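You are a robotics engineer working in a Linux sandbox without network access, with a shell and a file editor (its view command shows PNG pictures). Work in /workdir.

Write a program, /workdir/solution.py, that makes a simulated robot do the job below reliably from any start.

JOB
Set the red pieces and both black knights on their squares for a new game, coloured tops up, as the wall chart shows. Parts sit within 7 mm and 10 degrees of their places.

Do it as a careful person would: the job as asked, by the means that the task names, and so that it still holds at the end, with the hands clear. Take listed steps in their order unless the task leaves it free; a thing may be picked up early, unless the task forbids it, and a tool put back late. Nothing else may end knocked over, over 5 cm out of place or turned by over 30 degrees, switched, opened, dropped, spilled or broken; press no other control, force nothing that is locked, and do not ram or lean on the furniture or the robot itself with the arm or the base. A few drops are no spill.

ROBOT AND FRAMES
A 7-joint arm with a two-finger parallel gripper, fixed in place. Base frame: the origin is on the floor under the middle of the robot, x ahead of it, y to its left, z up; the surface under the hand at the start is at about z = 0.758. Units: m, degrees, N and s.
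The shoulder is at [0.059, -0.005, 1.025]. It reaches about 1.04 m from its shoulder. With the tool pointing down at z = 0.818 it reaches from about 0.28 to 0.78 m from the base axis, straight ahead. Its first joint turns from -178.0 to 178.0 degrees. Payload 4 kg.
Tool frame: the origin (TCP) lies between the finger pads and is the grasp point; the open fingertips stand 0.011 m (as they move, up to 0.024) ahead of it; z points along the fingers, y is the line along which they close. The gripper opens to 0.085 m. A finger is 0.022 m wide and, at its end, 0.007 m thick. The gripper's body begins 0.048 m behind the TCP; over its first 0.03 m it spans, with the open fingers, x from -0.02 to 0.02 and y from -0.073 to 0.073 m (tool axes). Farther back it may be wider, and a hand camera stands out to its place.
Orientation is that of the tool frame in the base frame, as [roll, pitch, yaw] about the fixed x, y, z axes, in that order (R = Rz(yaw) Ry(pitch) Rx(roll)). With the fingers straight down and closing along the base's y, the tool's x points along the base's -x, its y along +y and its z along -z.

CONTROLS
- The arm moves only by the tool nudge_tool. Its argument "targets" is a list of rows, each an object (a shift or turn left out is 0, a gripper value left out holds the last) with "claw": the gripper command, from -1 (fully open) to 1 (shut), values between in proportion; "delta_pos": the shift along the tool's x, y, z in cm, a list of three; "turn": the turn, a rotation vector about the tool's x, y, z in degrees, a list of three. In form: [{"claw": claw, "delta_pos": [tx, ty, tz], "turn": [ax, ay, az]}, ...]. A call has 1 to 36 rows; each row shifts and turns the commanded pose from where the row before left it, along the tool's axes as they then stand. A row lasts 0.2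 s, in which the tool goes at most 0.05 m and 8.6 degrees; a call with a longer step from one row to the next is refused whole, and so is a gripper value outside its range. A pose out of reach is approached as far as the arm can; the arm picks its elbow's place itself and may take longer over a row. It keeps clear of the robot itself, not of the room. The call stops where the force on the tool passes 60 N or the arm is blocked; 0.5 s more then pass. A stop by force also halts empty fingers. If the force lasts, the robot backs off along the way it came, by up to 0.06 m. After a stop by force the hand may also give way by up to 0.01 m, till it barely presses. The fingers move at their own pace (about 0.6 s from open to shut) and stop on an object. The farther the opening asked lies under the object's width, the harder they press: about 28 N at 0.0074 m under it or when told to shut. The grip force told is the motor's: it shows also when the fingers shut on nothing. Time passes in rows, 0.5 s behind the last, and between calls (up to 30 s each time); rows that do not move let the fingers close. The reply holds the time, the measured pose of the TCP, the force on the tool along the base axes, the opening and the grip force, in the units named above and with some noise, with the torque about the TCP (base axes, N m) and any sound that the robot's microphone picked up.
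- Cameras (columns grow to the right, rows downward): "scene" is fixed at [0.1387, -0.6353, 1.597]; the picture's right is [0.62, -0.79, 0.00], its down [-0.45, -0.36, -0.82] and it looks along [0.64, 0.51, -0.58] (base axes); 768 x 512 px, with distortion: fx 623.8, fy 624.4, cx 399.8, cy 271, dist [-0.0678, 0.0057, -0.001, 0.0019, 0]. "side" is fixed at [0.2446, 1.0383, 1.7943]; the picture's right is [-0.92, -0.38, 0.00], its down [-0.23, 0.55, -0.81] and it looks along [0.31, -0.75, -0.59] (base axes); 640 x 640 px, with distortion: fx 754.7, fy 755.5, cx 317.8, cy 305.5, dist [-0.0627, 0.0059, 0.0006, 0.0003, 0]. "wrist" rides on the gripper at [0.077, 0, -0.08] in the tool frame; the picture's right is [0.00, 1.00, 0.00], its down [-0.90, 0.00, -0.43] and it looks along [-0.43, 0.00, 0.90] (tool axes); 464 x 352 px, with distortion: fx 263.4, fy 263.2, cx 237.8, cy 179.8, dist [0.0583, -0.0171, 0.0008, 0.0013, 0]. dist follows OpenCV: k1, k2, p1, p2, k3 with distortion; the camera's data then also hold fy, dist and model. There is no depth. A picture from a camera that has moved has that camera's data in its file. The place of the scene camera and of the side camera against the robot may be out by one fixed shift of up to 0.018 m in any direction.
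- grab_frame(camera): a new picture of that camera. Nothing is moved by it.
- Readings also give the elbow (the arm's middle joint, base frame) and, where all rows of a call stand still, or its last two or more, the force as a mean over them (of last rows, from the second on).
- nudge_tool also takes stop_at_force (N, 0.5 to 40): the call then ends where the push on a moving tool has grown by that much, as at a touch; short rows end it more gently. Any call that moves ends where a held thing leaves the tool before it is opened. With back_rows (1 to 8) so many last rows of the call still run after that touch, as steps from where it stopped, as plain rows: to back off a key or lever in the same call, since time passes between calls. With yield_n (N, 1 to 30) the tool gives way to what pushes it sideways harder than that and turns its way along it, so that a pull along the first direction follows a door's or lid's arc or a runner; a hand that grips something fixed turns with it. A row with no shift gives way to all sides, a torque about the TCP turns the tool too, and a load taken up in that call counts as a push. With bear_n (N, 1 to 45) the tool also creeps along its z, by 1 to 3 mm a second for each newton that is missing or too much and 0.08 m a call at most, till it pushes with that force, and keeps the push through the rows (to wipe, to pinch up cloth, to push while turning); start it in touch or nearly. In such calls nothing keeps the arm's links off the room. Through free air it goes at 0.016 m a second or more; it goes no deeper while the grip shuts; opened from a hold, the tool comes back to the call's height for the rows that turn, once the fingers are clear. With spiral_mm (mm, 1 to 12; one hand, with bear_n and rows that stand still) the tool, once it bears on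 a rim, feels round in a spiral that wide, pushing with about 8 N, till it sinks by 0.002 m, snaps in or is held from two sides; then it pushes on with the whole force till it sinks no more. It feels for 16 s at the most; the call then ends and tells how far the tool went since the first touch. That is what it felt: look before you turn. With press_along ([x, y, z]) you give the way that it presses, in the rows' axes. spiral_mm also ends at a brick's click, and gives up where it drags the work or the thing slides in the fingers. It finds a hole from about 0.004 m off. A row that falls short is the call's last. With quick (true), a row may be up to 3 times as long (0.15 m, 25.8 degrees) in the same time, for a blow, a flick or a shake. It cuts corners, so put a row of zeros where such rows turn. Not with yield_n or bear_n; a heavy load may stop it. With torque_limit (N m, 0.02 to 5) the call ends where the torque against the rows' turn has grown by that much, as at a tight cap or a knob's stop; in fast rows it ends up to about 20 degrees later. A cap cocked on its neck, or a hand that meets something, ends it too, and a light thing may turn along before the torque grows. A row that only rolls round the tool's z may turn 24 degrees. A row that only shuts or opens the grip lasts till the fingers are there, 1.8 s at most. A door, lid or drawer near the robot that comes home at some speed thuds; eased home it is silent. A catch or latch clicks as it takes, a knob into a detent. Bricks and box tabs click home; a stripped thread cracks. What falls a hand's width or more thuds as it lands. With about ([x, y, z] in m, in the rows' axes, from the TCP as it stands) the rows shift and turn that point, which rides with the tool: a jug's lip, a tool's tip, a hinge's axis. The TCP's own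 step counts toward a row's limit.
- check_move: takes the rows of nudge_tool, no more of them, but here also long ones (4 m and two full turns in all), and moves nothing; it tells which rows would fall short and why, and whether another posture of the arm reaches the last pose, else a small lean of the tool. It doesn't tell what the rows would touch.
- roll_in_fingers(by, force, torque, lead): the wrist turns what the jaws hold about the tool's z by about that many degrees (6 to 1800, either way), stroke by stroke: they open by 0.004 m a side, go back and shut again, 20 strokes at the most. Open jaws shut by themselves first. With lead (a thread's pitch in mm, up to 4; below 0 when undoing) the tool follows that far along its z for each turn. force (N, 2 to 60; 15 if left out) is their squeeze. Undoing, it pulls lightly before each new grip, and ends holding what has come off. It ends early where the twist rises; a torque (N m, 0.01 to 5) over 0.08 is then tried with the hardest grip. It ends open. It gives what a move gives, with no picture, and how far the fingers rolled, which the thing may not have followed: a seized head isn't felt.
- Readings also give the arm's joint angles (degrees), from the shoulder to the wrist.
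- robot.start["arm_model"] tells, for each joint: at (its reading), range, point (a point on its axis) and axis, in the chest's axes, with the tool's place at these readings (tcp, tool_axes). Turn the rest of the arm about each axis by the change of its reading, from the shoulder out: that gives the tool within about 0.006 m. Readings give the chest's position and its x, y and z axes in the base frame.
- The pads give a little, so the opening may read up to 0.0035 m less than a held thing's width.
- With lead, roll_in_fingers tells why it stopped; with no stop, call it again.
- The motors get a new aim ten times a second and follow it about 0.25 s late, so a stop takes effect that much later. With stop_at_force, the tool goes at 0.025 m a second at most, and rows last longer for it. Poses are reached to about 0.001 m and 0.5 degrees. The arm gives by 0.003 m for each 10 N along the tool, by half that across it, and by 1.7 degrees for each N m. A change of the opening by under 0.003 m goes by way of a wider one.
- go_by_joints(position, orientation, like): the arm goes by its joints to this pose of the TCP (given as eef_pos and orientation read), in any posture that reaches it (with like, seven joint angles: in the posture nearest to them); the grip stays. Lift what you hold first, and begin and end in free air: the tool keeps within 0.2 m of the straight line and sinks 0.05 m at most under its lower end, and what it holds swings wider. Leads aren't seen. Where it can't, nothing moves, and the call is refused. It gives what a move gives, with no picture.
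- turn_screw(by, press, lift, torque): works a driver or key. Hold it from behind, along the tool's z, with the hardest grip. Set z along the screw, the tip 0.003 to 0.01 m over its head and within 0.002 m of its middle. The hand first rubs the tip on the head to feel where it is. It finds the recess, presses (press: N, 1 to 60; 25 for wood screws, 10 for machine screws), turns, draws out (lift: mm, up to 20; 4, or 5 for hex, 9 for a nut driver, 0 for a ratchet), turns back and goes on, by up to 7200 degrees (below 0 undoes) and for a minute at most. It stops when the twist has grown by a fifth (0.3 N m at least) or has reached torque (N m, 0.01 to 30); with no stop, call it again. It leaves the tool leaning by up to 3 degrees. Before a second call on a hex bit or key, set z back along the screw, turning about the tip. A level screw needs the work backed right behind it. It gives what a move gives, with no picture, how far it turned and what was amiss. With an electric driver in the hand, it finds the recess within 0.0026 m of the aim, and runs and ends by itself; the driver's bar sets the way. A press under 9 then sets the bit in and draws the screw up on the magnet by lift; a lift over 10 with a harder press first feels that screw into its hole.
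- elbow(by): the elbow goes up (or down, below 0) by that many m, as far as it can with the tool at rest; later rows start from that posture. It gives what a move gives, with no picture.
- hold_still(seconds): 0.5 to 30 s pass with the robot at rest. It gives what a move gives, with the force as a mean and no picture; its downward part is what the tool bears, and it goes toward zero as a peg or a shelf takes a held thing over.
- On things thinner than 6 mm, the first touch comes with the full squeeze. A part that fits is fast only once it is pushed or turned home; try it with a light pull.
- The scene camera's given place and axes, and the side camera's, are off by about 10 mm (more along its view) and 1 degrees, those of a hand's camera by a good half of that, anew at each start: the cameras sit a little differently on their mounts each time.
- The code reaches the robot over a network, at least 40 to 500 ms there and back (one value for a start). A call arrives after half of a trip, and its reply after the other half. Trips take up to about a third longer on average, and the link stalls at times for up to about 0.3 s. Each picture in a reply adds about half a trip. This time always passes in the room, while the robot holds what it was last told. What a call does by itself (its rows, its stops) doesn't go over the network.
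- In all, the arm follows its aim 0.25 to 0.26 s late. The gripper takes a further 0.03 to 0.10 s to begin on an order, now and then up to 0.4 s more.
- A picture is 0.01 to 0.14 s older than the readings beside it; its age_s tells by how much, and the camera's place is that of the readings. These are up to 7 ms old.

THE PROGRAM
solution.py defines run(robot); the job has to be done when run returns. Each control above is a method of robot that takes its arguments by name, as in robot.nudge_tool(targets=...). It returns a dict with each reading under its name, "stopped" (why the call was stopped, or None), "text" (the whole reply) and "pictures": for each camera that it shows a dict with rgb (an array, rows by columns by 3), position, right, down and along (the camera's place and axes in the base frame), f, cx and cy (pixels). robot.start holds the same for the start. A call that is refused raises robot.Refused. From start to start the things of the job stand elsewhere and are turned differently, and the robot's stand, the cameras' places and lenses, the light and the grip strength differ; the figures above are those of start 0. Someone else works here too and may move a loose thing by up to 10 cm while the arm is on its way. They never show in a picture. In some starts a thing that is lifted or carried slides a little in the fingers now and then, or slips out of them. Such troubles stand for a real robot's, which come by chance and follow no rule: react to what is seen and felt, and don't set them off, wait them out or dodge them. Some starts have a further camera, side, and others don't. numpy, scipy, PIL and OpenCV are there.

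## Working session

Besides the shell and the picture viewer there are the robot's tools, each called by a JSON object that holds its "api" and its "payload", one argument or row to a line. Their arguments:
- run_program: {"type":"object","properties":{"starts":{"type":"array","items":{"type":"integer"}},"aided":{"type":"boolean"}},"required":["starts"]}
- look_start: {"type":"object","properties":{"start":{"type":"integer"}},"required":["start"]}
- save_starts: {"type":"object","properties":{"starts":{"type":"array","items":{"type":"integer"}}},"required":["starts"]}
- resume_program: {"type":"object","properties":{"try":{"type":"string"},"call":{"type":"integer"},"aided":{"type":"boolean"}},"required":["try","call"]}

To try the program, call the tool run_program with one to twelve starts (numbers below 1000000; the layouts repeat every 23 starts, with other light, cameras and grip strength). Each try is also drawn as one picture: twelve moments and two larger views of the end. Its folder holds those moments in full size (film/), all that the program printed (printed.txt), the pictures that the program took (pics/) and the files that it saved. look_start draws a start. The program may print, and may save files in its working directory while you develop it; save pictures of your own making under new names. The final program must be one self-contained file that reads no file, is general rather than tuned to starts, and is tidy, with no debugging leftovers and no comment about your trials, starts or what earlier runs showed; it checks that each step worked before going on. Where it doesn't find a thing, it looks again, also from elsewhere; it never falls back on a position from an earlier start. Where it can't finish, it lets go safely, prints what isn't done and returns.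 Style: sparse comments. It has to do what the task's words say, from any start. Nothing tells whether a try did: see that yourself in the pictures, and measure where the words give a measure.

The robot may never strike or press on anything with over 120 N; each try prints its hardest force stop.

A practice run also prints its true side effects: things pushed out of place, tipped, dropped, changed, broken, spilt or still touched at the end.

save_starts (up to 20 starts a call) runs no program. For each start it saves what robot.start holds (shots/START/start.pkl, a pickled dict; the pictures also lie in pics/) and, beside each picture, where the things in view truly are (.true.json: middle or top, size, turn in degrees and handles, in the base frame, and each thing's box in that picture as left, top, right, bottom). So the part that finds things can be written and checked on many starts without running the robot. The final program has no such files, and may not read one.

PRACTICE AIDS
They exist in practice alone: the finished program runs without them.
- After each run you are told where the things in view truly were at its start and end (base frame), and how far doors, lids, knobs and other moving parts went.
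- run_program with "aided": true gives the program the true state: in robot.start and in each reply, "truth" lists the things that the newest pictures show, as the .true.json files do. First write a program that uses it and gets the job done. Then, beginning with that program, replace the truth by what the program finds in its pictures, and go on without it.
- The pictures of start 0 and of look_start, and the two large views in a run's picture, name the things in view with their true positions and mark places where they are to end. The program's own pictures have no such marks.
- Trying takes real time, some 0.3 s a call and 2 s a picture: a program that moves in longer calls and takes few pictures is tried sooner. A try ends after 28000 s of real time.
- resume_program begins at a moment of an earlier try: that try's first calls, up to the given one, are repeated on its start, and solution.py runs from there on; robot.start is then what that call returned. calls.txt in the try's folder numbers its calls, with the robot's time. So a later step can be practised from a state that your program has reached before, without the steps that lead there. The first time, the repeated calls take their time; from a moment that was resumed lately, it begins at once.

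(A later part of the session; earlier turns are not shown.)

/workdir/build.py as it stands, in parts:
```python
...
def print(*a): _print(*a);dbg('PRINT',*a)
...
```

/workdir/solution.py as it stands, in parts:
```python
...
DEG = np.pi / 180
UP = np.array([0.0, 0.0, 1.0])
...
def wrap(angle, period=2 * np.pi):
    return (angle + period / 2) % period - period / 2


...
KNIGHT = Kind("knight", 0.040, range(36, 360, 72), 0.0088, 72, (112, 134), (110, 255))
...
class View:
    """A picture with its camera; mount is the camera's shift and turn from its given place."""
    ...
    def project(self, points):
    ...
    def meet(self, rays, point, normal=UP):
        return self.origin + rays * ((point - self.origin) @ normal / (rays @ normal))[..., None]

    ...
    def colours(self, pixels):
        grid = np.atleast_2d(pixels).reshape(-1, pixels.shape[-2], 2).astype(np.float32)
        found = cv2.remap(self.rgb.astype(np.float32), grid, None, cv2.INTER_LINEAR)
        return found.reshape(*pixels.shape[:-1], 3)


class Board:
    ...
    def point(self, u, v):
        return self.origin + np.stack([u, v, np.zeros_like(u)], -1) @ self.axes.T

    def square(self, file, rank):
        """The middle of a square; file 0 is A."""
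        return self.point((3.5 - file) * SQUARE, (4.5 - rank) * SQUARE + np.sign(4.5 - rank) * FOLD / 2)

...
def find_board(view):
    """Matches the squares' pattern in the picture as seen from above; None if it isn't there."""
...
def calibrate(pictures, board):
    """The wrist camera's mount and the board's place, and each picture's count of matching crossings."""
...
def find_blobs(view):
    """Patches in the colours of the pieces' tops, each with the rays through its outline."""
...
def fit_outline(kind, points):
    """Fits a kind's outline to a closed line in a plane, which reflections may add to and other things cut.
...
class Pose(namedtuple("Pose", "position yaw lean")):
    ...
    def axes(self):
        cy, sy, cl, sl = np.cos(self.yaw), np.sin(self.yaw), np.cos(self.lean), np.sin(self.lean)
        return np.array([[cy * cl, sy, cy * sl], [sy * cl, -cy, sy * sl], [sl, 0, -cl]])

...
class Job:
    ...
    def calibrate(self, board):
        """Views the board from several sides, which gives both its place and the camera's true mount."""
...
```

View /workdir/v/a.png

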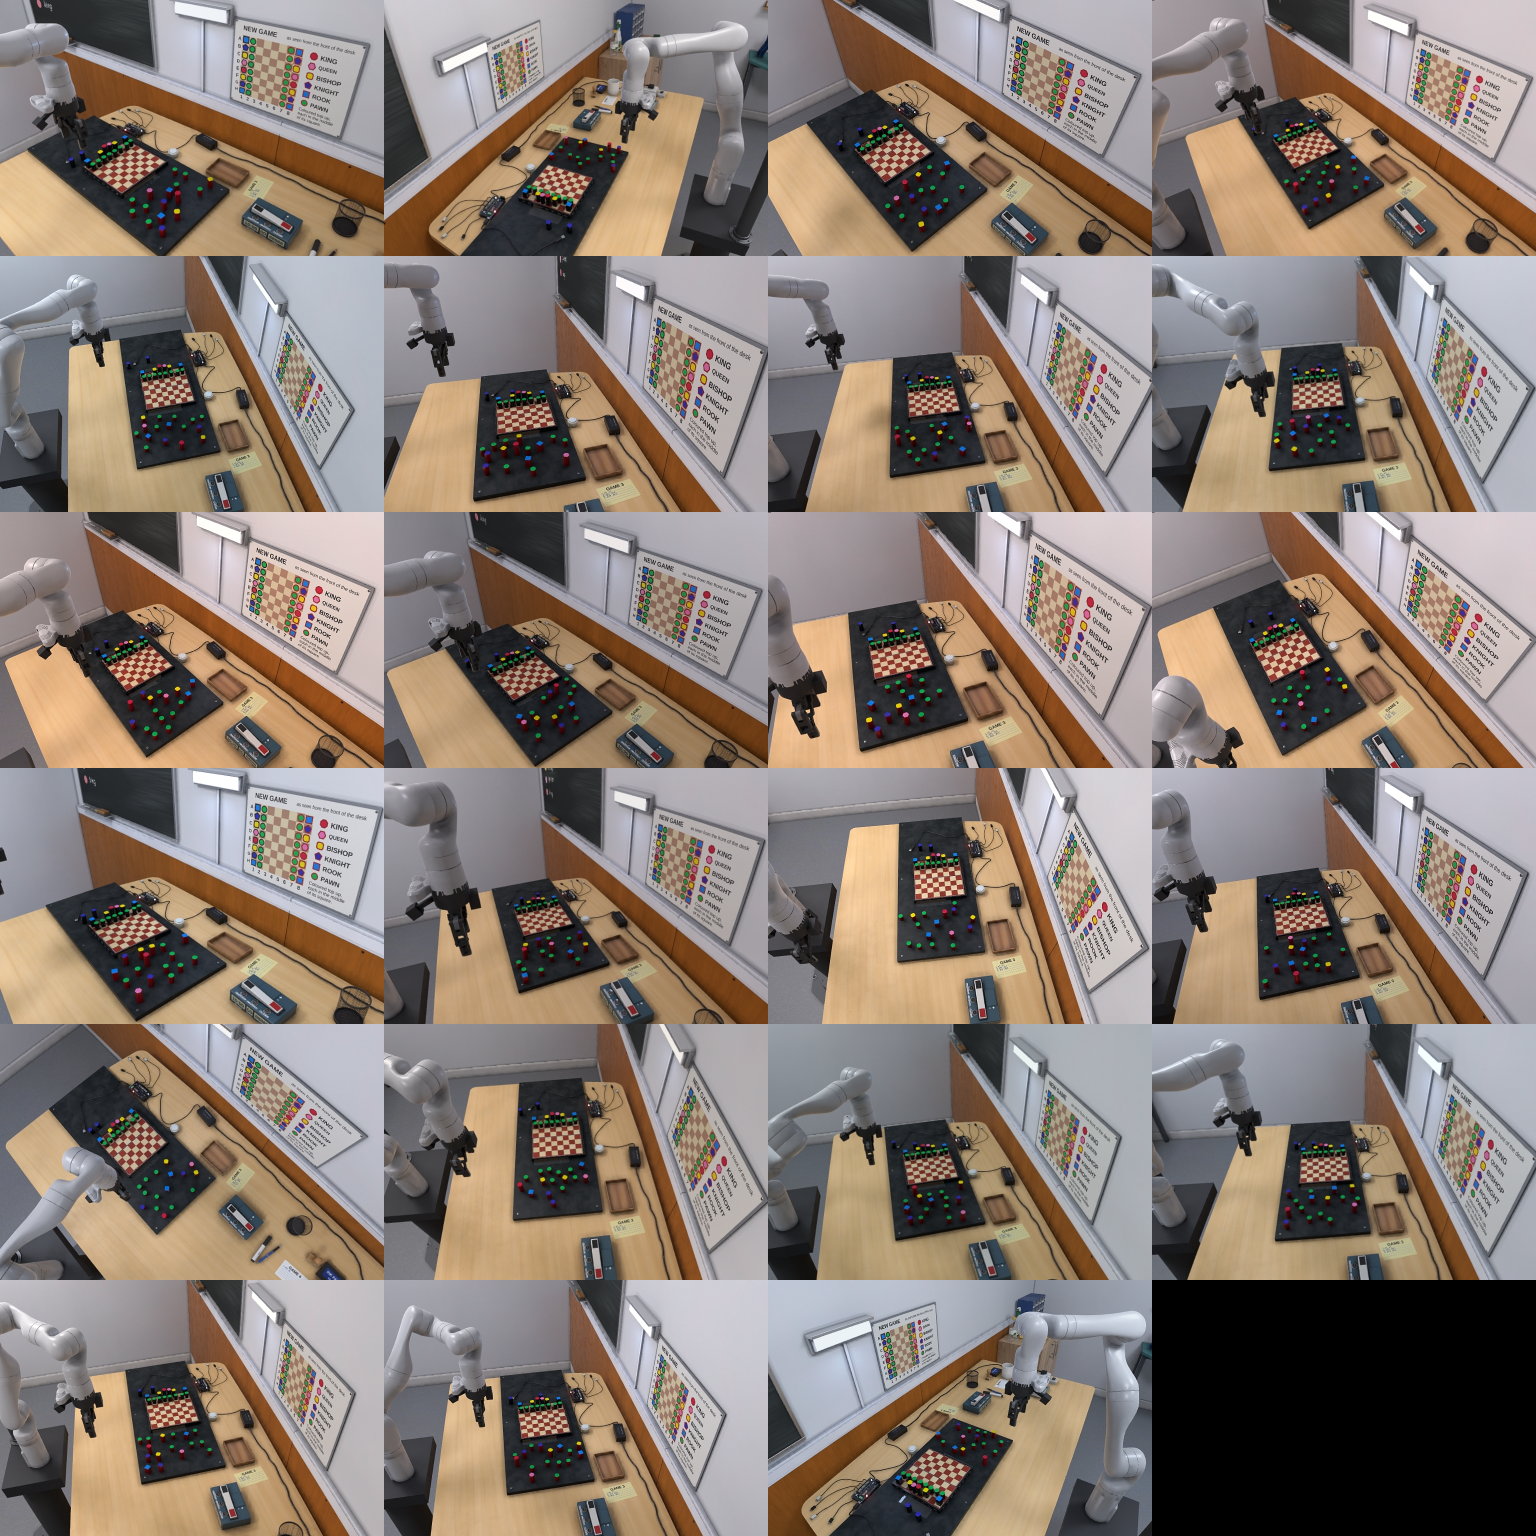

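{"api": "run_program", "payload": {
  "starts": [1001,2002,3003,4004,5005,6006,7007,8008,9009,10010,11011,12012]
}}

```text
start 1001: the program ran to its end; ended at 910 s after 440 calls; force stops 0; side effects: none; picture: runs/025_start1001/film.png
truly, at the start (base frame, m): chess pawn middle [0.733, -0.062, 0.773], turned -100.0 degrees; chess pawn middle [0.544, -0.074, 0.773], turned 94.0 degrees; chess pawn middle [0.78, -0.13, 0.773], turned 137.0 degrees; chess pawn middle [0.719, -0.129, 0.773], turned -83.0 degrees; chess pawn middle [0.666, -0.15, 0.773], turned 14.0 degrees; chess pawn middle [0.6, -0.051, 0.773], turned 142.0 degrees; chess pawn middle [0.679, -0.1, 0.773], turned -154.0 degrees; chess pawn middle [0.737, 0.001, 0.773], turned -2.0 degrees; chess rook middle [0.828, -0.012, 0.775], turned 74.0 degrees; chess knight middle [0.607, -0.121, 0.778], turned -115.0 degrees; chess bishop middle [0.695, 0.008, 0.778], turned 162.0 degrees; chess queen middle [0.544, -0.155, 0.781], turned -139.0 degrees; chess king middle [0.648, -0.03, 0.783], turned 103.0 degrees; chess bishop middle [0.654, 0.017, 0.778], turned 70.0 degrees; chess knight middle [0.594, 0.025, 0.778], turned -42.0 degrees; chess rook middle [0.533, -0.018, 0.775], turned -114.0 degrees
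truly, at the end (base frame, m): chess pawn middle [0.743, 0.129, 0.793], turned -140.0 degrees; chess pawn middle [0.603, 0.13, 0.793], turned 56.0 degrees; chess pawn middle [0.799, 0.13, 0.793], turned 65.0 degrees; chess pawn middle [0.714, 0.129, 0.793], turned -58.0 degrees; chess pawn middle [0.658, 0.129, 0.793], turned -24.0 degrees; chess pawn middle [0.63, 0.129, 0.793], turned 108.0 degrees; chess pawn middle [0.686, 0.127, 0.793], turned -132.0 degrees; chess pawn middle [0.77, 0.128, 0.793], turned -44.0 degrees; chess rook middle [0.799, 0.1, 0.795], turned 90.0 degrees; chess knight middle [0.772, 0.101, 0.798], turned -90.0 degrees; chess bishop middle [0.742, 0.101, 0.798], turned -180.0 degrees; chess queen middle [0.714, 0.101, 0.801], turned -30.0 degrees; chess king middle [0.685, 0.1, 0.803], turned 90.0 degrees; chess bishop middle [0.659, 0.099, 0.798], turned 90.0 degrees; chess knight middle [0.63, 0.101, 0.798], turned -17.0 degrees; chess rook middle [0.602, 0.099, 0.795], turned -90.0 degrees
A8: the rook is no longer where it was
D8: stopped in row 12: the held thing left the tool; the commanded pose is now the measured one
E8: stopped in row 12: the held thing left the tool; the commanded pose is now the measured one
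All pieces stand on their squares.

start 2002: the program ran to its end; ended at 641 s after 357 calls; force stops 0; side effects: none; picture: runs/025_start2002/film.png
truly, at the start (base frame, m): chess pawn middle [0.75, 0.024, 0.773], turned -59.0 degrees; chess pawn middle [0.536, -0.006, 0.773], turned -3.0 degrees; chess pawn middle [0.554, -0.057, 0.773], turned 100.0 degrees; chess pawn middle [0.606, -0.021, 0.773], turned -80.0 degrees; chess pawn middle [0.707, 0.028, 0.773], turned 78.0 degrees; chess pawn middle [0.655, 0.02, 0.773], turned -26.0 degrees; chess pawn middle [0.821, -0.01, 0.773], turned -108.0 degrees; chess pawn middle [0.675, 0.069, 0.773], turned -99.0 degrees; chess rook middle [0.834, 0.064, 0.775], turned -16.0 degrees; chess knight middle [0.521, 0.031, 0.778], turned 0.0 degrees; chess bishop middle [0.74, -0.077, 0.778], turned 115.0 degrees; chess queen middle [0.825, -0.079, 0.781], turned 11.0 degrees; chess king middle [0.594, -0.112, 0.783], turned -58.0 degrees; chess bishop middle [0.619, -0.06, 0.778], turned 39.0 degrees; chess knight middle [0.545, -0.117, 0.778], turned -53.0 degrees; chess rook middle [0.733, -0.118, 0.775], turned -121.0 degrees
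truly, at the end (base frame, m): chess pawn middle [0.77, 0.181, 0.793], turned -100.0 degrees; chess pawn middle [0.602, 0.181, 0.793], turned -44.0 degrees; chess pawn middle [0.629, 0.177, 0.793], turned 62.0 degrees; chess pawn middle [0.658, 0.178, 0.793], turned -124.0 degrees; chess pawn middle [0.742, 0.18, 0.793], turned 25.0 degrees; chess pawn middle [0.687, 0.179, 0.793], turned -17.0 degrees; chess pawn middle [0.797, 0.18, 0.793], turned -30.0 degrees; chess pawn middle [0.714, 0.179, 0.793], turned -85.0 degrees; chess rook middle [0.798, 0.151, 0.795], turned 0.0 degrees; chess knight middle [0.629, 0.151, 0.798], turned 54.0 degrees; chess bishop middle [0.742, 0.15, 0.798], turned 91.0 degrees; chess queen middle [0.715, 0.152, 0.801], turned 31.0 degrees; chess king middle [0.686, 0.152, 0.803], turned -44.0 degrees; chess bishop middle [0.659, 0.15, 0.798], turned 91.0 degrees; chess knight middle [0.77, 0.152, 0.798], turned -18.0 degrees; chess rook middle [0.602, 0.15, 0.795], turned -90.0 degrees
All pieces stand on their squares.

start 3003: the program ran to its end; ended at 593 s after 344 calls; force stops 0; side effects: none; picture: runs/025_start3003/film.png
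truly, at the start (base frame, m): chess pawn middle [0.758, 0.075, 0.773], turned 23.0 degrees; chess pawn middle [0.529, 0.013, 0.773], turned -144.0 degrees; chess pawn middle [0.745, -0.062, 0.773], turned 33.0 degrees; chess pawn middle [0.631, 0.038, 0.773], turned 102.0 degrees; chess pawn middle [0.598, -0.061, 0.773], turned 128.0 degrees; chess pawn middle [0.656, -0.002, 0.773], turned -11.0 degrees; chess pawn middle [0.678, 0.11, 0.773], turned 141.0 degrees; chess pawn middle [0.539, -0.034, 0.773], turned -49.0 degrees; chess rook middle [0.535, -0.07, 0.775], turned -180.0 degrees; chess knight middle [0.812, 0.082, 0.778], turned -124.0 degrees; chess bishop middle [0.574, 0.093, 0.778], turned -16.0 degrees; chess queen middle [0.674, 0.05, 0.781], turned -82.0 degrees; chess king middle [0.563, 0.055, 0.783], turned 172.0 degrees; chess bishop middle [0.804, -0.001, 0.778], turned 78.0 degrees; chess knight middle [0.632, 0.109, 0.778], turned 39.0 degrees; chess rook middle [0.733, -0.014, 0.775], turned 120.0 degrees
truly, at the end (base frame, m): chess pawn middle [0.797, 0.229, 0.793], turned 97.0 degrees; chess pawn middle [0.602, 0.231, 0.793], turned 174.0 degrees; chess pawn middle [0.769, 0.227, 0.793], turned -11.0 degrees; chess pawn middle [0.685, 0.227, 0.793], turned 109.0 degrees; chess pawn middle [0.658, 0.228, 0.793], turned 95.0 degrees; chess pawn middle [0.714, 0.227, 0.793], turned 9.0 degrees; chess pawn middle [0.742, 0.232, 0.793], turned 99.0 degrees; chess pawn middle [0.631, 0.228, 0.793], turned -55.0 degrees; chess rook middle [0.601, 0.201, 0.795], turned 180.0 degrees; chess knight middle [0.77, 0.199, 0.798], turned -90.0 degrees; chess bishop middle [0.658, 0.199, 0.798], turned 0.0 degrees; chess queen middle [0.714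, 0.2, 0.801], turned -30.0 degrees; chess king middle [0.686, 0.201, 0.803], turned 135.0 degrees; chess bishop middle [0.742, 0.2, 0.798], turned 90.0 degrees; chess knight middle [0.629, 0.2, 0.798], turned 54.0 degrees; chess rook middle [0.798, 0.199, 0.795], turned 90.0 degrees
All pieces stand on their squares.

start 4004: the program ran to its end; ended at 617 s after 370 calls; force stops 0; side effects: none; picture: runs/025_start4004/film.png
truly, at the start (base frame, m): chess pawn middle [0.545, 0.011, 0.773], turned 29.0 degrees; chess pawn middle [0.532, 0.08, 0.773], turned -86.0 degrees; chess pawn middle [0.772, 0.056, 0.773], turned 140.0 degrees; chess pawn middle [0.702, -0.045, 0.773], turned -28.0 degrees; chess pawn middle [0.755, 0.116, 0.773], turned -136.0 degrees; chess pawn middle [0.702, 0.03, 0.773], turned -167.0 degrees; chess pawn middle [0.784, -0.043, 0.773], turned -81.0 degrees; chess pawn middle [0.662, 0.052, 0.773], turned 9.0 degrees; chess rook middle [0.817, 0.081, 0.775], turned -110.0 degrees; chess knight middle [0.619, 0.049, 0.778], turned -34.0 degrees; chess bishop middle [0.696, 0.11, 0.778], turned 111.0 degrees; chess queen middle [0.57, 0.075, 0.781], turned 55.0 degrees; chess king middle [0.633, 0.109, 0.783], turned 132.0 degrees; chess bishop middle [0.574, -0.067, 0.778], turned -28.0 degrees; chess knight middle [0.619, -0.025, 0.778], turned -55.0 degrees; chess rook middle [0.662, -0.053, 0.775], turned 82.0 degrees
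truly, at the end (base frame, m): chess pawn middle [0.631, 0.229, 0.793], turned -63.0 degrees; chess pawn middle [0.602, 0.23, 0.793], turned -136.0 degrees; chess pawn middle [0.769, 0.231, 0.793], turned 64.0 degrees; chess pawn middle [0.714, 0.23, 0.793], turned -8.0 degrees; chess pawn middle [0.742, 0.228, 0.793], turned 164.0 degrees; chess pawn middle [0.687, 0.228, 0.793], turned -175.0 degrees; chess pawn middle [0.798, 0.229, 0.793], turned -5.0 degrees; chess pawn middle [0.657, 0.229, 0.793], turned -42.0 degrees; chess rook middle [0.797, 0.2, 0.795], turned -90.0 degrees; chess knight middle [0.77, 0.201, 0.798], turned -19.0 degrees; chess bishop middle [0.743, 0.2, 0.798], turned 90.0 degrees; chess queen middle [0.712, 0.2, 0.801], turned 90.0 degrees; chess king middle [0.685, 0.2, 0.803], turned 134.0 degrees; chess bishop middle [0.658, 0.2, 0.798], turned -1.0 degrees; chess knight middle [0.631, 0.201, 0.798], turned -18.0 degrees; chess rook middle [0.603, 0.2, 0.795], turned 90.0 degrees
D7: stopped in row 19: the held thing left the tool; the commanded pose is now the measured one
All pieces stand on their squares.

start 5005: the program ran to its end; ended at 668 s after 386 calls; force stops 0; side effects: none; picture: runs/025_start5005/film.png
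truly, at the start (base frame, m): chess pawn middle [0.554, -0.189, 0.773], turned -142.0 degrees; chess pawn middle [0.594, -0.103, 0.773], turned -60.0 degrees; chess pawn middle [0.596, -0.204, 0.773], turned 94.0 degrees; chess pawn middle [0.624, -0.05, 0.773], turned 121.0 degrees; chess pawn middle [0.735, -0.221, 0.773], turned 139.0 degrees; chess pawn middle [0.763, -0.014, 0.773], turned 123.0 degrees; chess pawn middle [0.65, -0.205, 0.773], turned -60.0 degrees; chess pawn middle [0.52, -0.052, 0.773], turned 31.0 degrees; chess rook middle [0.639, -0.162, 0.775], turned 79.0 degrees; chess knight middle [0.757, -0.053, 0.778], turned -87.0 degrees; chess bishop middle [0.834, -0.105, 0.778], turned -133.0 degrees; chess queen middle [0.735, -0.171, 0.781], turned 138.0 degrees; chess king middle [0.716, -0.066, 0.783], turned -124.0 degrees; chess bishop middle [0.576, -0.062, 0.778], turned -68.0 degrees; chess knight middle [0.816, -0.15, 0.778], turned -59.0 degrees; chess rook middle [0.677, -0.104, 0.775], turned -180.0 degrees
truly, at the end (base frame, m): chess pawn middle [0.629, 0.077, 0.793], turned -168.0 degrees; chess pawn middle [0.657, 0.079, 0.793], turned -96.0 degrees; chess pawn middle [0.715, 0.078, 0.793], turned 117.0 degrees; chess pawn middle [0.685, 0.078, 0.793], turned 121.0 degrees; chess pawn middle [0.797, 0.079, 0.793], turned 65.0 degrees; chess pawn middle [0.771, 0.078, 0.793], turned 132.0 degrees; chess pawn middle [0.742, 0.078, 0.793], turned -59.0 degrees; chess pawn middle [0.603, 0.079, 0.793], turned -10.0 degrees; chess rook middle [0.603, 0.051, 0.795], turned 90.0 degrees; chess knight middle [0.631, 0.05, 0.798], turned -89.0 degrees; chess bishop middle [0.743, 0.049, 0.798], turned -90.0 degrees; chess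 queen middle [0.714, 0.052, 0.801], turned -151.0 degrees; chess king middle [0.687, 0.05, 0.803], turned -135.0 degrees; chess bishop middle [0.657, 0.05, 0.798], turned -90.0 degrees; chess knight middle [0.77, 0.052, 0.798], turned -17.0 degrees; chess rook middle [0.799, 0.049, 0.795], turned -180.0 degrees
All pieces stand on their squares.

start 6006: the program ran to its end; ended at 601 s after 339 calls; force stops 0; side effects: none; picture: runs/025_start6006/film.png
truly, at the start (base frame, m): chess pawn middle [0.522, -0.026, 0.773], turned -101.0 degrees; chess pawn middle [0.674, -0.07, 0.773], turned 47.0 degrees; chess pawn middle [0.631, -0.111, 0.773], turned 106.0 degrees; chess pawn middle [0.74, -0.215, 0.773], turned -50.0 degrees; chess pawn middle [0.583, -0.052, 0.773], turned 49.0 degrees; chess pawn middle [0.795, -0.127, 0.773], turned -79.0 degrees; chess pawn middle [0.622, -0.029, 0.773], turned 160.0 degrees; chess pawn middle [0.716, -0.03, 0.773], turned -138.0 degrees; chess rook middle [0.832, -0.071, 0.775], turned 42.0 degrees; chess knight middle [0.573, -0.184, 0.778], turned 139.0 degrees; chess bishop middle [0.624, -0.194, 0.778], turned -93.0 degrees; chess queen middle [0.67, -0.144, 0.781], turned -76.0 degrees; chess king middle [0.54, -0.078, 0.783], turned -43.0 degrees; chess bishop middle [0.737, -0.086, 0.778], turned 80.0 degrees; chess knight middle [0.522, -0.19, 0.778], turned -73.0 degrees; chess rook middle [0.804, -0.206, 0.775], turned 34.0 degrees
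truly, at the end (base frame, m): chess pawn middle [0.6, 0.078, 0.793], turned -164.0 degrees; chess pawn middle [0.713, 0.077, 0.793], turned 55.0 degrees; chess pawn middle [0.686, 0.078, 0.793], turned 118.0 degrees; chess pawn middle [0.769, 0.077, 0.793], turned -85.0 degrees; chess pawn middle [0.631, 0.077, 0.793], turned -4.0 degrees; chess pawn middle [0.797, 0.078, 0.793], turned -106.0 degrees; chess pawn middle [0.658, 0.077, 0.793], turned 117.0 degrees; chess pawn middle [0.742, 0.077, 0.793], turned -180.0 degrees; chess rook middle [0.798, 0.049, 0.795], turned 90.0 degrees; chess knight middle [0.769, 0.048, 0.798], turned 126.0 degrees; chess bishop middle [0.658, 0.049, 0.798], turned -90.0 degrees; chess queen middle [0.713, 0.049, 0.801], turned -90.0 degrees; chess king middle [0.685, 0.049, 0.803], turned -45.0 degrees; chess bishop middle [0.742, 0.05, 0.798], turned 90.0 degrees; chess knight middle [0.629, 0.05, 0.798], turned -18.0 degrees; chess rook middle [0.602, 0.05, 0.795], turned 90.0 degrees
D7: the pawn is no longer where it was
All pieces stand on their squares.

start 7007: the program ran to its end; ended at 682 s after 399 calls; force stops 0; side effects: none; picture: runs/025_start7007/film.png
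truly, at the start (base frame, m): chess pawn middle [0.68, -0.117, 0.773], turned 72.0 degrees; chess pawn middle [0.539, 0.008, 0.773], turned 40.0 degrees; chess pawn middle [0.722, -0.086, 0.773], turned -43.0 degrees; chess pawn middle [0.72, -0.137, 0.773], turned 49.0 degrees; chess pawn middle [0.798, 0.019, 0.773], turned -167.0 degrees; chess pawn middle [0.733, 0.011, 0.773], turned 157.0 degrees; chess pawn middle [0.833, -0.084, 0.773], turned 118.0 degrees; chess pawn middle [0.528, -0.16, 0.773], turned -80.0 degrees; chess rook middle [0.68, -0.043, 0.775], turned 146.0 degrees; chess knight middle [0.693, -0.002, 0.778], turned -86.0 degrees; chess bishop middle [0.636, -0.026, 0.778], turned 161.0 degrees; chess queen middle [0.64, 0.024, 0.781], turned 96.0 degrees; chess king middle [0.64, -0.172, 0.783], turned -142.0 degrees; chess bishop middle [0.759, -0.152, 0.778], turned -93.0 degrees; chess knight middle [0.571, -0.105, 0.778], turned 3.0 degrees; chess rook middle [0.629, -0.105, 0.775], turned 11.0 degrees
truly, at the end (base frame, m): chess pawn middle [0.658, 0.129, 0.793], turned 37.0 degrees; chess pawn middle [0.602, 0.13, 0.793], turned -10.0 degrees; chess pawn middle [0.686, 0.128, 0.793], turned -26.0 degrees; chess pawn middle [0.739, 0.128, 0.793], turned 13.0 degrees; chess pawn middle [0.769, 0.128, 0.793], turned 140.0 degrees; chess pawn middle [0.715, 0.128, 0.793], turned 168.0 degrees; chess pawn middle [0.797, 0.127, 0.793], turned 69.0 degrees; chess pawn middle [0.63, 0.128, 0.793], turned -106.0 degrees; chess rook middle [0.799, 0.1, 0.795], turned 90.0 degrees; chess knight middle [0.77, 0.1, 0.798], turned -90.0 degrees; chess bishop middle [0.658, 0.1, 0.798], turned 180.0 degrees; chess queen middle [0.713,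 0.1, 0.801], turned 150.0 degrees; chess king middle [0.687, 0.101, 0.803], turned -135.0 degrees; chess bishop middle [0.741, 0.1, 0.798], turned -90.0 degrees; chess knight middle [0.631, 0.101, 0.798], turned 54.0 degrees; chess rook middle [0.602, 0.1, 0.795], turned 0.0 degrees
All pieces stand on their squares.

start 8008: the program ran to its end; ended at 732 s after 408 calls; force stops 0; side effects: none; picture: runs/025_start8008/film.png
truly, at the start (base frame, m): chess pawn middle [0.703, 0.006, 0.773], turned 21.0 degrees; chess pawn middle [0.614, -0.032, 0.773], turned 122.0 degrees; chess pawn middle [0.522, -0.046, 0.773], turned -39.0 degrees; chess pawn middle [0.636, 0.021, 0.773], turned -149.0 degrees; chess pawn middle [0.554, -0.129, 0.773], turned 98.0 degrees; chess pawn middle [0.733, -0.059, 0.773], turned 93.0 degrees; chess pawn middle [0.781, -0.03, 0.773], turned -17.0 degrees; chess pawn middle [0.825, -0.024, 0.773], turned -97.0 degrees; chess rook middle [0.57, -0.077, 0.775], turned 132.0 degrees; chess knight middle [0.638, -0.118, 0.778], turned 146.0 degrees; chess bishop middle [0.801, -0.142, 0.778], turned 79.0 degrees; chess queen middle [0.562, -0.026, 0.781], turned 113.0 degrees; chess king middle [0.704, -0.154, 0.783], turned 142.0 degrees; chess bishop middle [0.562, 0.024, 0.778], turned 96.0 degrees; chess knight middle [0.798, -0.085, 0.778], turned -170.0 degrees; chess rook middle [0.67, -0.035, 0.775], turned 162.0 degrees
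truly, at the end (base frame, m): chess pawn middle [0.715, 0.128, 0.793], turned 29.0 degrees; chess pawn middle [0.657, 0.128, 0.793], turned 80.0 degrees; chess pawn middle [0.602, 0.131, 0.793], turned -75.0 degrees; chess pawn middle [0.687, 0.129, 0.793], turned -137.0 degrees; chess pawn middle [0.63, 0.128, 0.793], turned 94.0 degrees; chess pawn middle [0.741, 0.129, 0.793], turned 48.0 degrees; chess pawn middle [0.771, 0.128, 0.793], turned -58.0 degrees; chess pawn middle [0.797, 0.129, 0.793], turned -147.0 degrees; chess rook middle [0.602, 0.101, 0.795], turned 180.0 degrees; chess knight middle [0.63, 0.099, 0.798], turned -162.0 degrees; chess bishop middle [0.742, 0.101, 0.798], turned 89.0 degrees; chess queen middle [0.714, 0.099, 0.801], turned 150.0 degrees; chess king middle [0.686, 0.1, 0.803], turned 134.0 degrees; chess bishop middle [0.658, 0.1, 0.798], turned 91.0 degrees; chess knight middle [0.77, 0.1, 0.798], turned -162.0 degrees; chess rook middle [0.797, 0.099, 0.795], turned -180.0 degrees
All pieces stand on their squares.

start 9009: the program ran to its end; ended at 644 s after 366 calls; force stops 0; side effects: none; picture: runs/025_start9009/film.png
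truly, at the start (base frame, m): chess pawn middle [0.586, 0.007, 0.773], turned -165.0 degrees; chess pawn middle [0.63, -0.161, 0.773], turned 138.0 degrees; chess pawn middle [0.586, -0.031, 0.773], turned -26.0 degrees; chess pawn middle [0.629, 0.012, 0.773], turned 103.0 degrees; chess pawn middle [0.613, -0.081, 0.773], turned -7.0 degrees; chess pawn middle [0.749, -0.169, 0.773], turned -161.0 degrees; chess pawn middle [0.579, -0.119, 0.773], turned -144.0 degrees; chess pawn middle [0.686, 0.005, 0.773], turned -89.0 degrees; chess rook middle [0.726, -0.049, 0.775], turned 158.0 degrees; chess knight middle [0.77, -0.085, 0.778], turned 0.0 degrees; chess bishop middle [0.751, 0.008, 0.778], turned -46.0 degrees; chess queen middle [0.825, -0.083, 0.781], turned -170.0 degrees; chess king middle [0.583, -0.168, 0.783], turned -113.0 degrees; chess bishop middle [0.814, -0.124, 0.778], turned 155.0 degrees; chess knight middle [0.539, -0.073, 0.778], turned -50.0 degrees; chess rook middle [0.671, -0.086, 0.775], turned -138.0 degrees
truly, at the end (base frame, m): chess pawn middle [0.602, 0.131, 0.793], turned 143.0 degrees; chess pawn middle [0.742, 0.129, 0.793], turned 108.0 degrees; chess pawn middle [0.63, 0.127, 0.793], turned -101.0 degrees; chess pawn middle [0.714, 0.128, 0.793], turned 118.0 degrees; chess pawn middle [0.686, 0.128, 0.793], turned 23.0 degrees; chess pawn middle [0.798, 0.128, 0.793], turned -172.0 degrees; chess pawn middle [0.656, 0.128, 0.793], turned -177.0 degrees; chess pawn middle [0.77, 0.127, 0.793], turned -140.0 degrees; chess rook middle [0.798, 0.1, 0.795], turned -179.0 degrees; chess knight middle [0.771, 0.101, 0.798], turned -19.0 degrees; chess bishop middle [0.657, 0.1, 0.798], turned -90.0 degrees; chess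 queen middle [0.713, 0.101, 0.801], turned -150.0 degrees; chess king middle [0.686, 0.1, 0.803], turned -90.0 degrees; chess bishop middle [0.743, 0.099, 0.798], turned 180.0 degrees; chess knight middle [0.632, 0.1, 0.798], turned -17.0 degrees; chess rook middle [0.602, 0.1, 0.795], turned -90.0 degrees
All pieces stand on their squares.

start 10010: the program ran to its end; ended at 707 s after 361 calls; force stops 0; side effects: none; picture: runs/025_start10010/film.png
truly, at the start (base frame, m): chess pawn middle [0.832, -0.028, 0.773], turned 39.0 degrees; chess pawn middle [0.53, -0.005, 0.773], turned -4.0 degrees; chess pawn middle [0.792, 0.004, 0.773], turned 3.0 degrees; chess pawn middle [0.571, 0.011, 0.773], turned 111.0 degrees; chess pawn middle [0.697, -0.148, 0.773], turned -63.0 degrees; chess pawn middle [0.614, 0.025, 0.773], turned -121.0 degrees; chess pawn middle [0.611, -0.115, 0.773], turned -18.0 degrees; chess pawn middle [0.691, -0.04, 0.773], turned -13.0 degrees; chess rook middle [0.686, -0.099, 0.775], turned -17.0 degrees; chess knight middle [0.551, -0.045, 0.778], turned -53.0 degrees; chess bishop middle [0.606, -0.032, 0.778], turned 46.0 degrees; chess queen middle [0.815, -0.128, 0.781], turned 39.0 degrees; chess king middle [0.651, -0.032, 0.783], turned -30.0 degrees; chess bishop middle [0.666, 0.024, 0.778], turned 172.0 degrees; chess knight middle [0.546, -0.106, 0.778], turned -51.0 degrees; chess rook middle [0.737, -0.031, 0.775], turned 43.0 degrees
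truly, at the end (base frame, m): chess pawn middle [0.797, 0.129, 0.793], turned -24.0 degrees; chess pawn middle [0.601, 0.131, 0.793], turned -47.0 degrees; chess pawn middle [0.771, 0.128, 0.793], turned -48.0 degrees; chess pawn middle [0.631, 0.128, 0.793], turned 60.0 degrees; chess pawn middle [0.742, 0.127, 0.793], turned -102.0 degrees; chess pawn middle [0.658, 0.129, 0.793], turned 156.0 degrees; chess pawn middle [0.687, 0.128, 0.793], turned 7.0 degrees; chess pawn middle [0.713, 0.128, 0.793], turned 2.0 degrees; chess rook middle [0.601, 0.1, 0.795], turned 0.0 degrees; chess knight middle [0.631, 0.101, 0.798], turned -18.0 degrees; chess bishop middle [0.659, 0.1, 0.798], turned 90.0 degrees; chess queen middle [0.714, 0.1, 0.801], turned 90.0 degrees; chess king middle [0.687, 0.099, 0.803], turned -45.0 degrees; chess bishop middle [0.743, 0.1, 0.798], turned 179.0 degrees; chess knight middle [0.77, 0.101, 0.798], turned -17.0 degrees; chess rook middle [0.797, 0.1, 0.795], turned 90.0 degrees
All pieces stand on their squares.

start 11011: the program ran to its end; ended at 724 s after 372 calls; force stops 0; side effects: none; picture: runs/025_start11011/film.png
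truly, at the start (base frame, m): chess pawn middle [0.71, -0.093, 0.773], turned 150.0 degrees; chess pawn middle [0.669, -0.049, 0.773], turned -52.0 degrees; chess pawn middle [0.75, -0.004, 0.773], turned -171.0 degrees; chess pawn middle [0.62, 0.003, 0.773], turned 77.0 degrees; chess pawn middle [0.767, -0.046, 0.773], turned 83.0 degrees; chess pawn middle [0.556, -0.022, 0.773], turned 48.0 degrees; chess pawn middle [0.658, 0.009, 0.773], turned 59.0 degrees; chess pawn middle [0.698, -0.012, 0.773], turned -2.0 degrees; chess rook middle [0.802, 0.015, 0.775], turned -119.0 degrees; chess knight middle [0.668, -0.16, 0.778], turned 112.0 degrees; chess bishop middle [0.724, -0.049, 0.778], turned -35.0 degrees; chess queen middle [0.811, -0.057, 0.781], turned 112.0 degrees; chess king middle [0.536, -0.07, 0.783], turned -100.0 degrees; chess bishop middle [0.63, -0.05, 0.778], turned -165.0 degrees; chess knight middle [0.653, -0.118, 0.778], turned -83.0 degrees; chess rook middle [0.58, -0.101, 0.775], turned 171.0 degrees
truly, at the end (base frame, m): chess pawn middle [0.742, 0.128, 0.793], turned 108.0 degrees; chess pawn middle [0.687, 0.128, 0.793], turned -32.0 degrees; chess pawn middle [0.768, 0.127, 0.793], turned 147.0 degrees; chess pawn middle [0.629, 0.13, 0.793], turned 20.0 degrees; chess pawn middle [0.799, 0.131, 0.793], turned 36.0 degrees; chess pawn middle [0.601, 0.131, 0.793], turned -44.0 degrees; chess pawn middle [0.658, 0.129, 0.793], turned 10.0 degrees; chess pawn middle [0.714, 0.128, 0.793], turned 17.0 degrees; chess rook middle [0.797, 0.099, 0.795], turned -90.0 degrees; chess knight middle [0.77, 0.099, 0.798], turned 126.0 degrees; chess bishop middle [0.742, 0.1, 0.798], turned 0.0 degrees; chess queen middle [0.713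, 0.099, 0.801], turned 150.0 degrees; chess king middle [0.686, 0.1, 0.803], turned -90.0 degrees; chess bishop middle [0.658, 0.101, 0.798], turned 179.0 degrees; chess knight middle [0.631, 0.1, 0.798], turned -90.0 degrees; chess rook middle [0.603, 0.099, 0.795], turned -180.0 degrees
All pieces stand on their squares.

start 12012: the program ran to its end; ended at 632 s after 359 calls; force stops 0; side effects: none; picture: runs/025_start12012/film.png
truly, at the start (base frame, m): chess pawn middle [0.609, -0.069, 0.773], turned 118.0 degrees; chess pawn middle [0.678, 0.1, 0.773], turned 117.0 degrees; chess pawn middle [0.58, -0.025, 0.773], turned 145.0 degrees; chess pawn middle [0.576, 0.085, 0.773], turned 40.0 degrees; chess pawn middle [0.636, -0.027, 0.773], turned 173.0 degrees; chess pawn middle [0.532, 0.115, 0.773], turned 106.0 degrees; chess pawn middle [0.692, -0.008, 0.773], turned -152.0 degrees; chess pawn middle [0.75, 0.017, 0.773], turned 151.0 degrees; chess rook middle [0.733, 0.095, 0.775], turned -153.0 degrees; chess knight middle [0.836, 0.113, 0.778], turned -87.0 degrees; chess bishop middle [0.708, 0.044, 0.778], turned -71.0 degrees; chess queen middle [0.835, 0.067, 0.781], turned -130.0 degrees; chess king middle [0.537, 0.043, 0.783], turned 41.0 degrees; chess bishop middle [0.597, 0.031, 0.778], turned 27.0 degrees; chess knight middle [0.676, -0.062, 0.778], turned -126.0 degrees; chess rook middle [0.784, -0.054, 0.775], turned 129.0 degrees
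truly, at the end (base frame, m): chess pawn middle [0.686, 0.229, 0.793], turned 136.0 degrees; chess pawn middle [0.74, 0.229, 0.793], turned 56.0 degrees; chess pawn middle [0.63, 0.229, 0.793], turned 97.0 degrees; chess pawn middle [0.657, 0.229, 0.793], turned -9.0 degrees; chess pawn middle [0.714, 0.23, 0.793], turned -163.0 degrees; chess pawn middle [0.603, 0.23, 0.793], turned 49.0 degrees; chess pawn middle [0.77, 0.23, 0.793], turned 99.0 degrees; chess pawn middle [0.799, 0.229, 0.793], turned -139.0 degrees; chess rook middle [0.602, 0.2, 0.795], turned 180.0 degrees; chess knight middle [0.771, 0.201, 0.798], turned -90.0 degrees; chess bishop middle [0.742, 0.2, 0.798], turned -90.0 degrees; chess queen middle [0.714, 0.2, 0.801], turned -90.0 degrees; chess king middle [0.686, 0.201, 0.803], turned 45.0 degrees; chess bishop middle [0.658, 0.199, 0.798], turned 0.0 degrees; chess knight middle [0.631, 0.2, 0.798], turned -90.0 degrees; chess rook middle [0.797, 0.2, 0.795], turned 89.0 degrees
All pieces stand on their squares.
```

```bash
cd /workdir; ls runs/025_start1001 runs/025_start1001/film; ls runs/025_start1001/pics | head -8; ls runs/025_start1001/pics | tail -12; cat runs/025_start1001/pics/$(ls runs/025_start1001/pics | grep json | tail -1); cat runs/025_start1001/printed.txt; grep -n -i "left the tool\|thud" runs/025_start*/calls.txt | cut -c1-250 | head
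```

```text
runs/025_start1001:
calls.txt
film
film.png
pics
printed.txt
solution.py

runs/025_start1001/film:
00_0s.png
01_45s.png
02_72s.png
03_111s.png
04_163s.png
05_208s.png
06_292s.png
07_368s.png
08_512s.png
09_709s.png
10_787s.png
11_910s.png
000_scene.json
000_scene.png
000_side.json
000_side.png
000_wrist.json
000_wrist.png
004_wrist.json
004_wrist.png
480_wrist.json
480_wrist.png
484_wrist.json
484_wrist.png
486_wrist.json
486_wrist.png
488_wrist.json
488_wrist.png
490_wrist.json
490_wrist.png
492_wrist.json
492_wrist.png
{"position": [0.7602, 0.136, 1.0351], "right": [0.1906, -0.9817, -0.0008], "down": [-0.977, -0.1897, 0.0975], "along": [-0.0959, -0.0177, -0.9952], "f": 263.4, "cx": 237.8, "cy": 179.8, "fy": 263.2, "dist": [0.0583, -0.0171, 0.0008, 0.0013, 0], "model": "radial", "age_s": 0.026}A8: the rook is no longer where it was
D8: stopped in row 12: the held thing left the tool; the commanded pose is now the measured one
E8: stopped in row 12: the held thing left the tool; the commanded pose is now the measured one
All pieces stand on their squares.
```

View /workdir/runs/025_start1001/film.png

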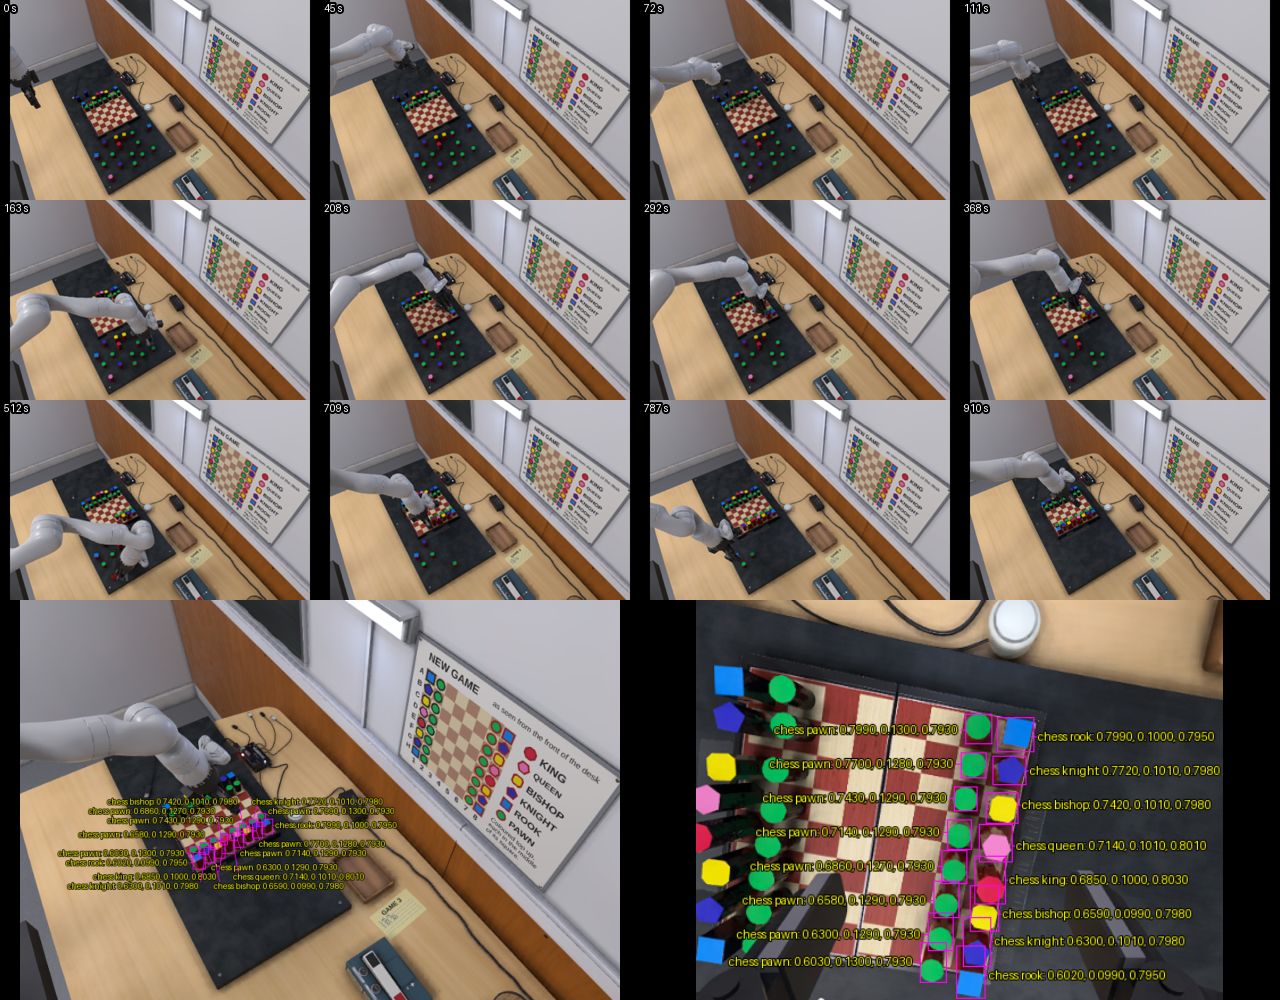

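```bash
cd /workdir && cat > t24.py <<'E'
import sys,glob,json,cv2,numpy as np
from solution import *
def load(f):
    p=json.load(open(f[:-3]+'json'));p['rgb']=cv2.imread(f)[:,:,::-1].copy();return p
ims=[]
for d in sys.argv[1:]:
    F=sorted(glob.glob(d+'/pics/*_wrist.png'),key=lambda f:int(f.split('/')[-1].split('_')[0]))[1:]
    P=[load(f) for f in F[:8]]
    mount,B,counts=calibrate(P[1:8],find_board(View(P[0])))
    last=[View(load(f),mount) for f in F[-4:]];s=''
    for f,V in ((1,last[0]),(6,last[1])):
        c=B.square(f,1)
        caps=[fit_outline(KNIGHT,V.meet(b.rays,c+UP*0.04)[:,:2]) for b in find_blobs(V) if b.kind is KNIGHT]
        cap=min(caps,key=lambda k:np.linalg.norm(k.centre-c[:2]))
        s+=f' {"ABCDEFGH"[f]}1 {np.linalg.norm(cap.centre-c[:2])*1000:.1f} mm {wrap(cap.yaw-B.yaw,KNIGHT.symmetry)/DEG:+.1f} deg (scale {cap.scale:.2f} cover {cap.cover:.2f})'
    print(d,(B.origin*1000).round(1),s)
    u,v=np.meshgrid(np.arange(0.13,-0.13,-0.0005),np.arange(0.13,0.075,-0.0005),indexing='ij')
    Q=B.point(u,v)+UP*0.04;out=np.zeros(u.shape+(3,),np.uint8)
    for V,m in ((last[0],u>0),(last[1],u<=0)): out[m]=V.colours(V.project(Q))[m]
    out=out[:,:,::-1].copy()
    for f in (1,6):
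        c=B.square(f,1);q=(np.c_[KNIGHT.corners,np.zeros(5)]@B.axes.T+c-B.origin)@B.axes
        cv2.polylines(out,[np.round(np.c_[0.13-q[:,1],0.13-q[:,0]]/0.0005*16).astype(np.int32)],True,(255,255,255),1,cv2.LINE_AA,4)
    cv2.putText(out,d.split('start')[1],(2,12),0,0.45,(255,255,255));ims.append(out)
cv2.imwrite('v/a.png',np.hstack(ims))
E
python3 t24.py runs/025_start*; cmp solution.py runs/025_start1001/solution.py && echo same
```

```text
runs/025_start1001 [700.6 199.6 776.9]  B1 0.4 mm +0.3 deg (scale 1.01 cover 1.00) G1 0.3 mm +0.0 deg (scale 1.02 cover 1.00)
runs/025_start10010 [700.6 199.9 776.7]  B1 1.4 mm +2.7 deg (scale 1.03 cover 1.00) G1 1.6 mm -0.7 deg (scale 1.03 cover 1.00)
runs/025_start11011 [700.3 199.6 777.2]  B1 0.5 mm +1.2 deg (scale 1.03 cover 1.00) G1 0.4 mm -2.1 deg (scale 1.03 cover 1.00)
runs/025_start12012 [700.3 299.8 777.2]  B1 0.2 mm -0.2 deg (scale 1.01 cover 1.00) G1 0.7 mm +0.6 deg (scale 1.01 cover 1.00)
runs/025_start2002 [699.1 250.3 777.1]  B1 1.3 mm -0.3 deg (scale 1.02 cover 1.00) G1 1.6 mm -0.2 deg (scale 1.02 cover 1.00)
runs/025_start3003 [700.6 299.6 777.4]  B1 0.8 mm +0.1 deg (scale 1.01 cover 1.00) G1 0.4 mm -0.6 deg (scale 1.02 cover 1.00)
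runs/025_start4004 [699.5 299.7 776.7]  B1 0.8 mm +0.8 deg (scale 1.02 cover 1.00) G1 0.2 mm -0.8 deg (scale 1.02 cover 1.00)
runs/025_start5005 [699.8 149.1 776.9]  B1 0.6 mm -1.6 deg (scale 1.01 cover 1.00) G1 0.8 mm -0.3 deg (scale 1.02 cover 1.00)
runs/025_start6006 [699.5 149.5 777. ]  B1 2.0 mm +0.8 deg (scale 1.03 cover 1.00) G1 0.1 mm -0.8 deg (scale 1.04 cover 1.00)
runs/025_start7007 [699.7 199.6 777.2]  B1 1.5 mm -0.4 deg (scale 1.02 cover 1.00) G1 2.5 mm -0.1 deg (scale 1.02 cover 1.00)
runs/025_start8008 [699.6 199.  776.9]  B1 1.9 mm +2.9 deg (scale 1.02 cover 1.00) G1 0.7 mm +0.0 deg (scale 1.03 cover 1.00)
runs/025_start9009 [699.6 200.  776.9]  B1 0.9 mm -0.2 deg (scale 1.03 cover 1.00) G1 0.6 mm -0.0 deg (scale 1.03 cover 1.00)
same
```

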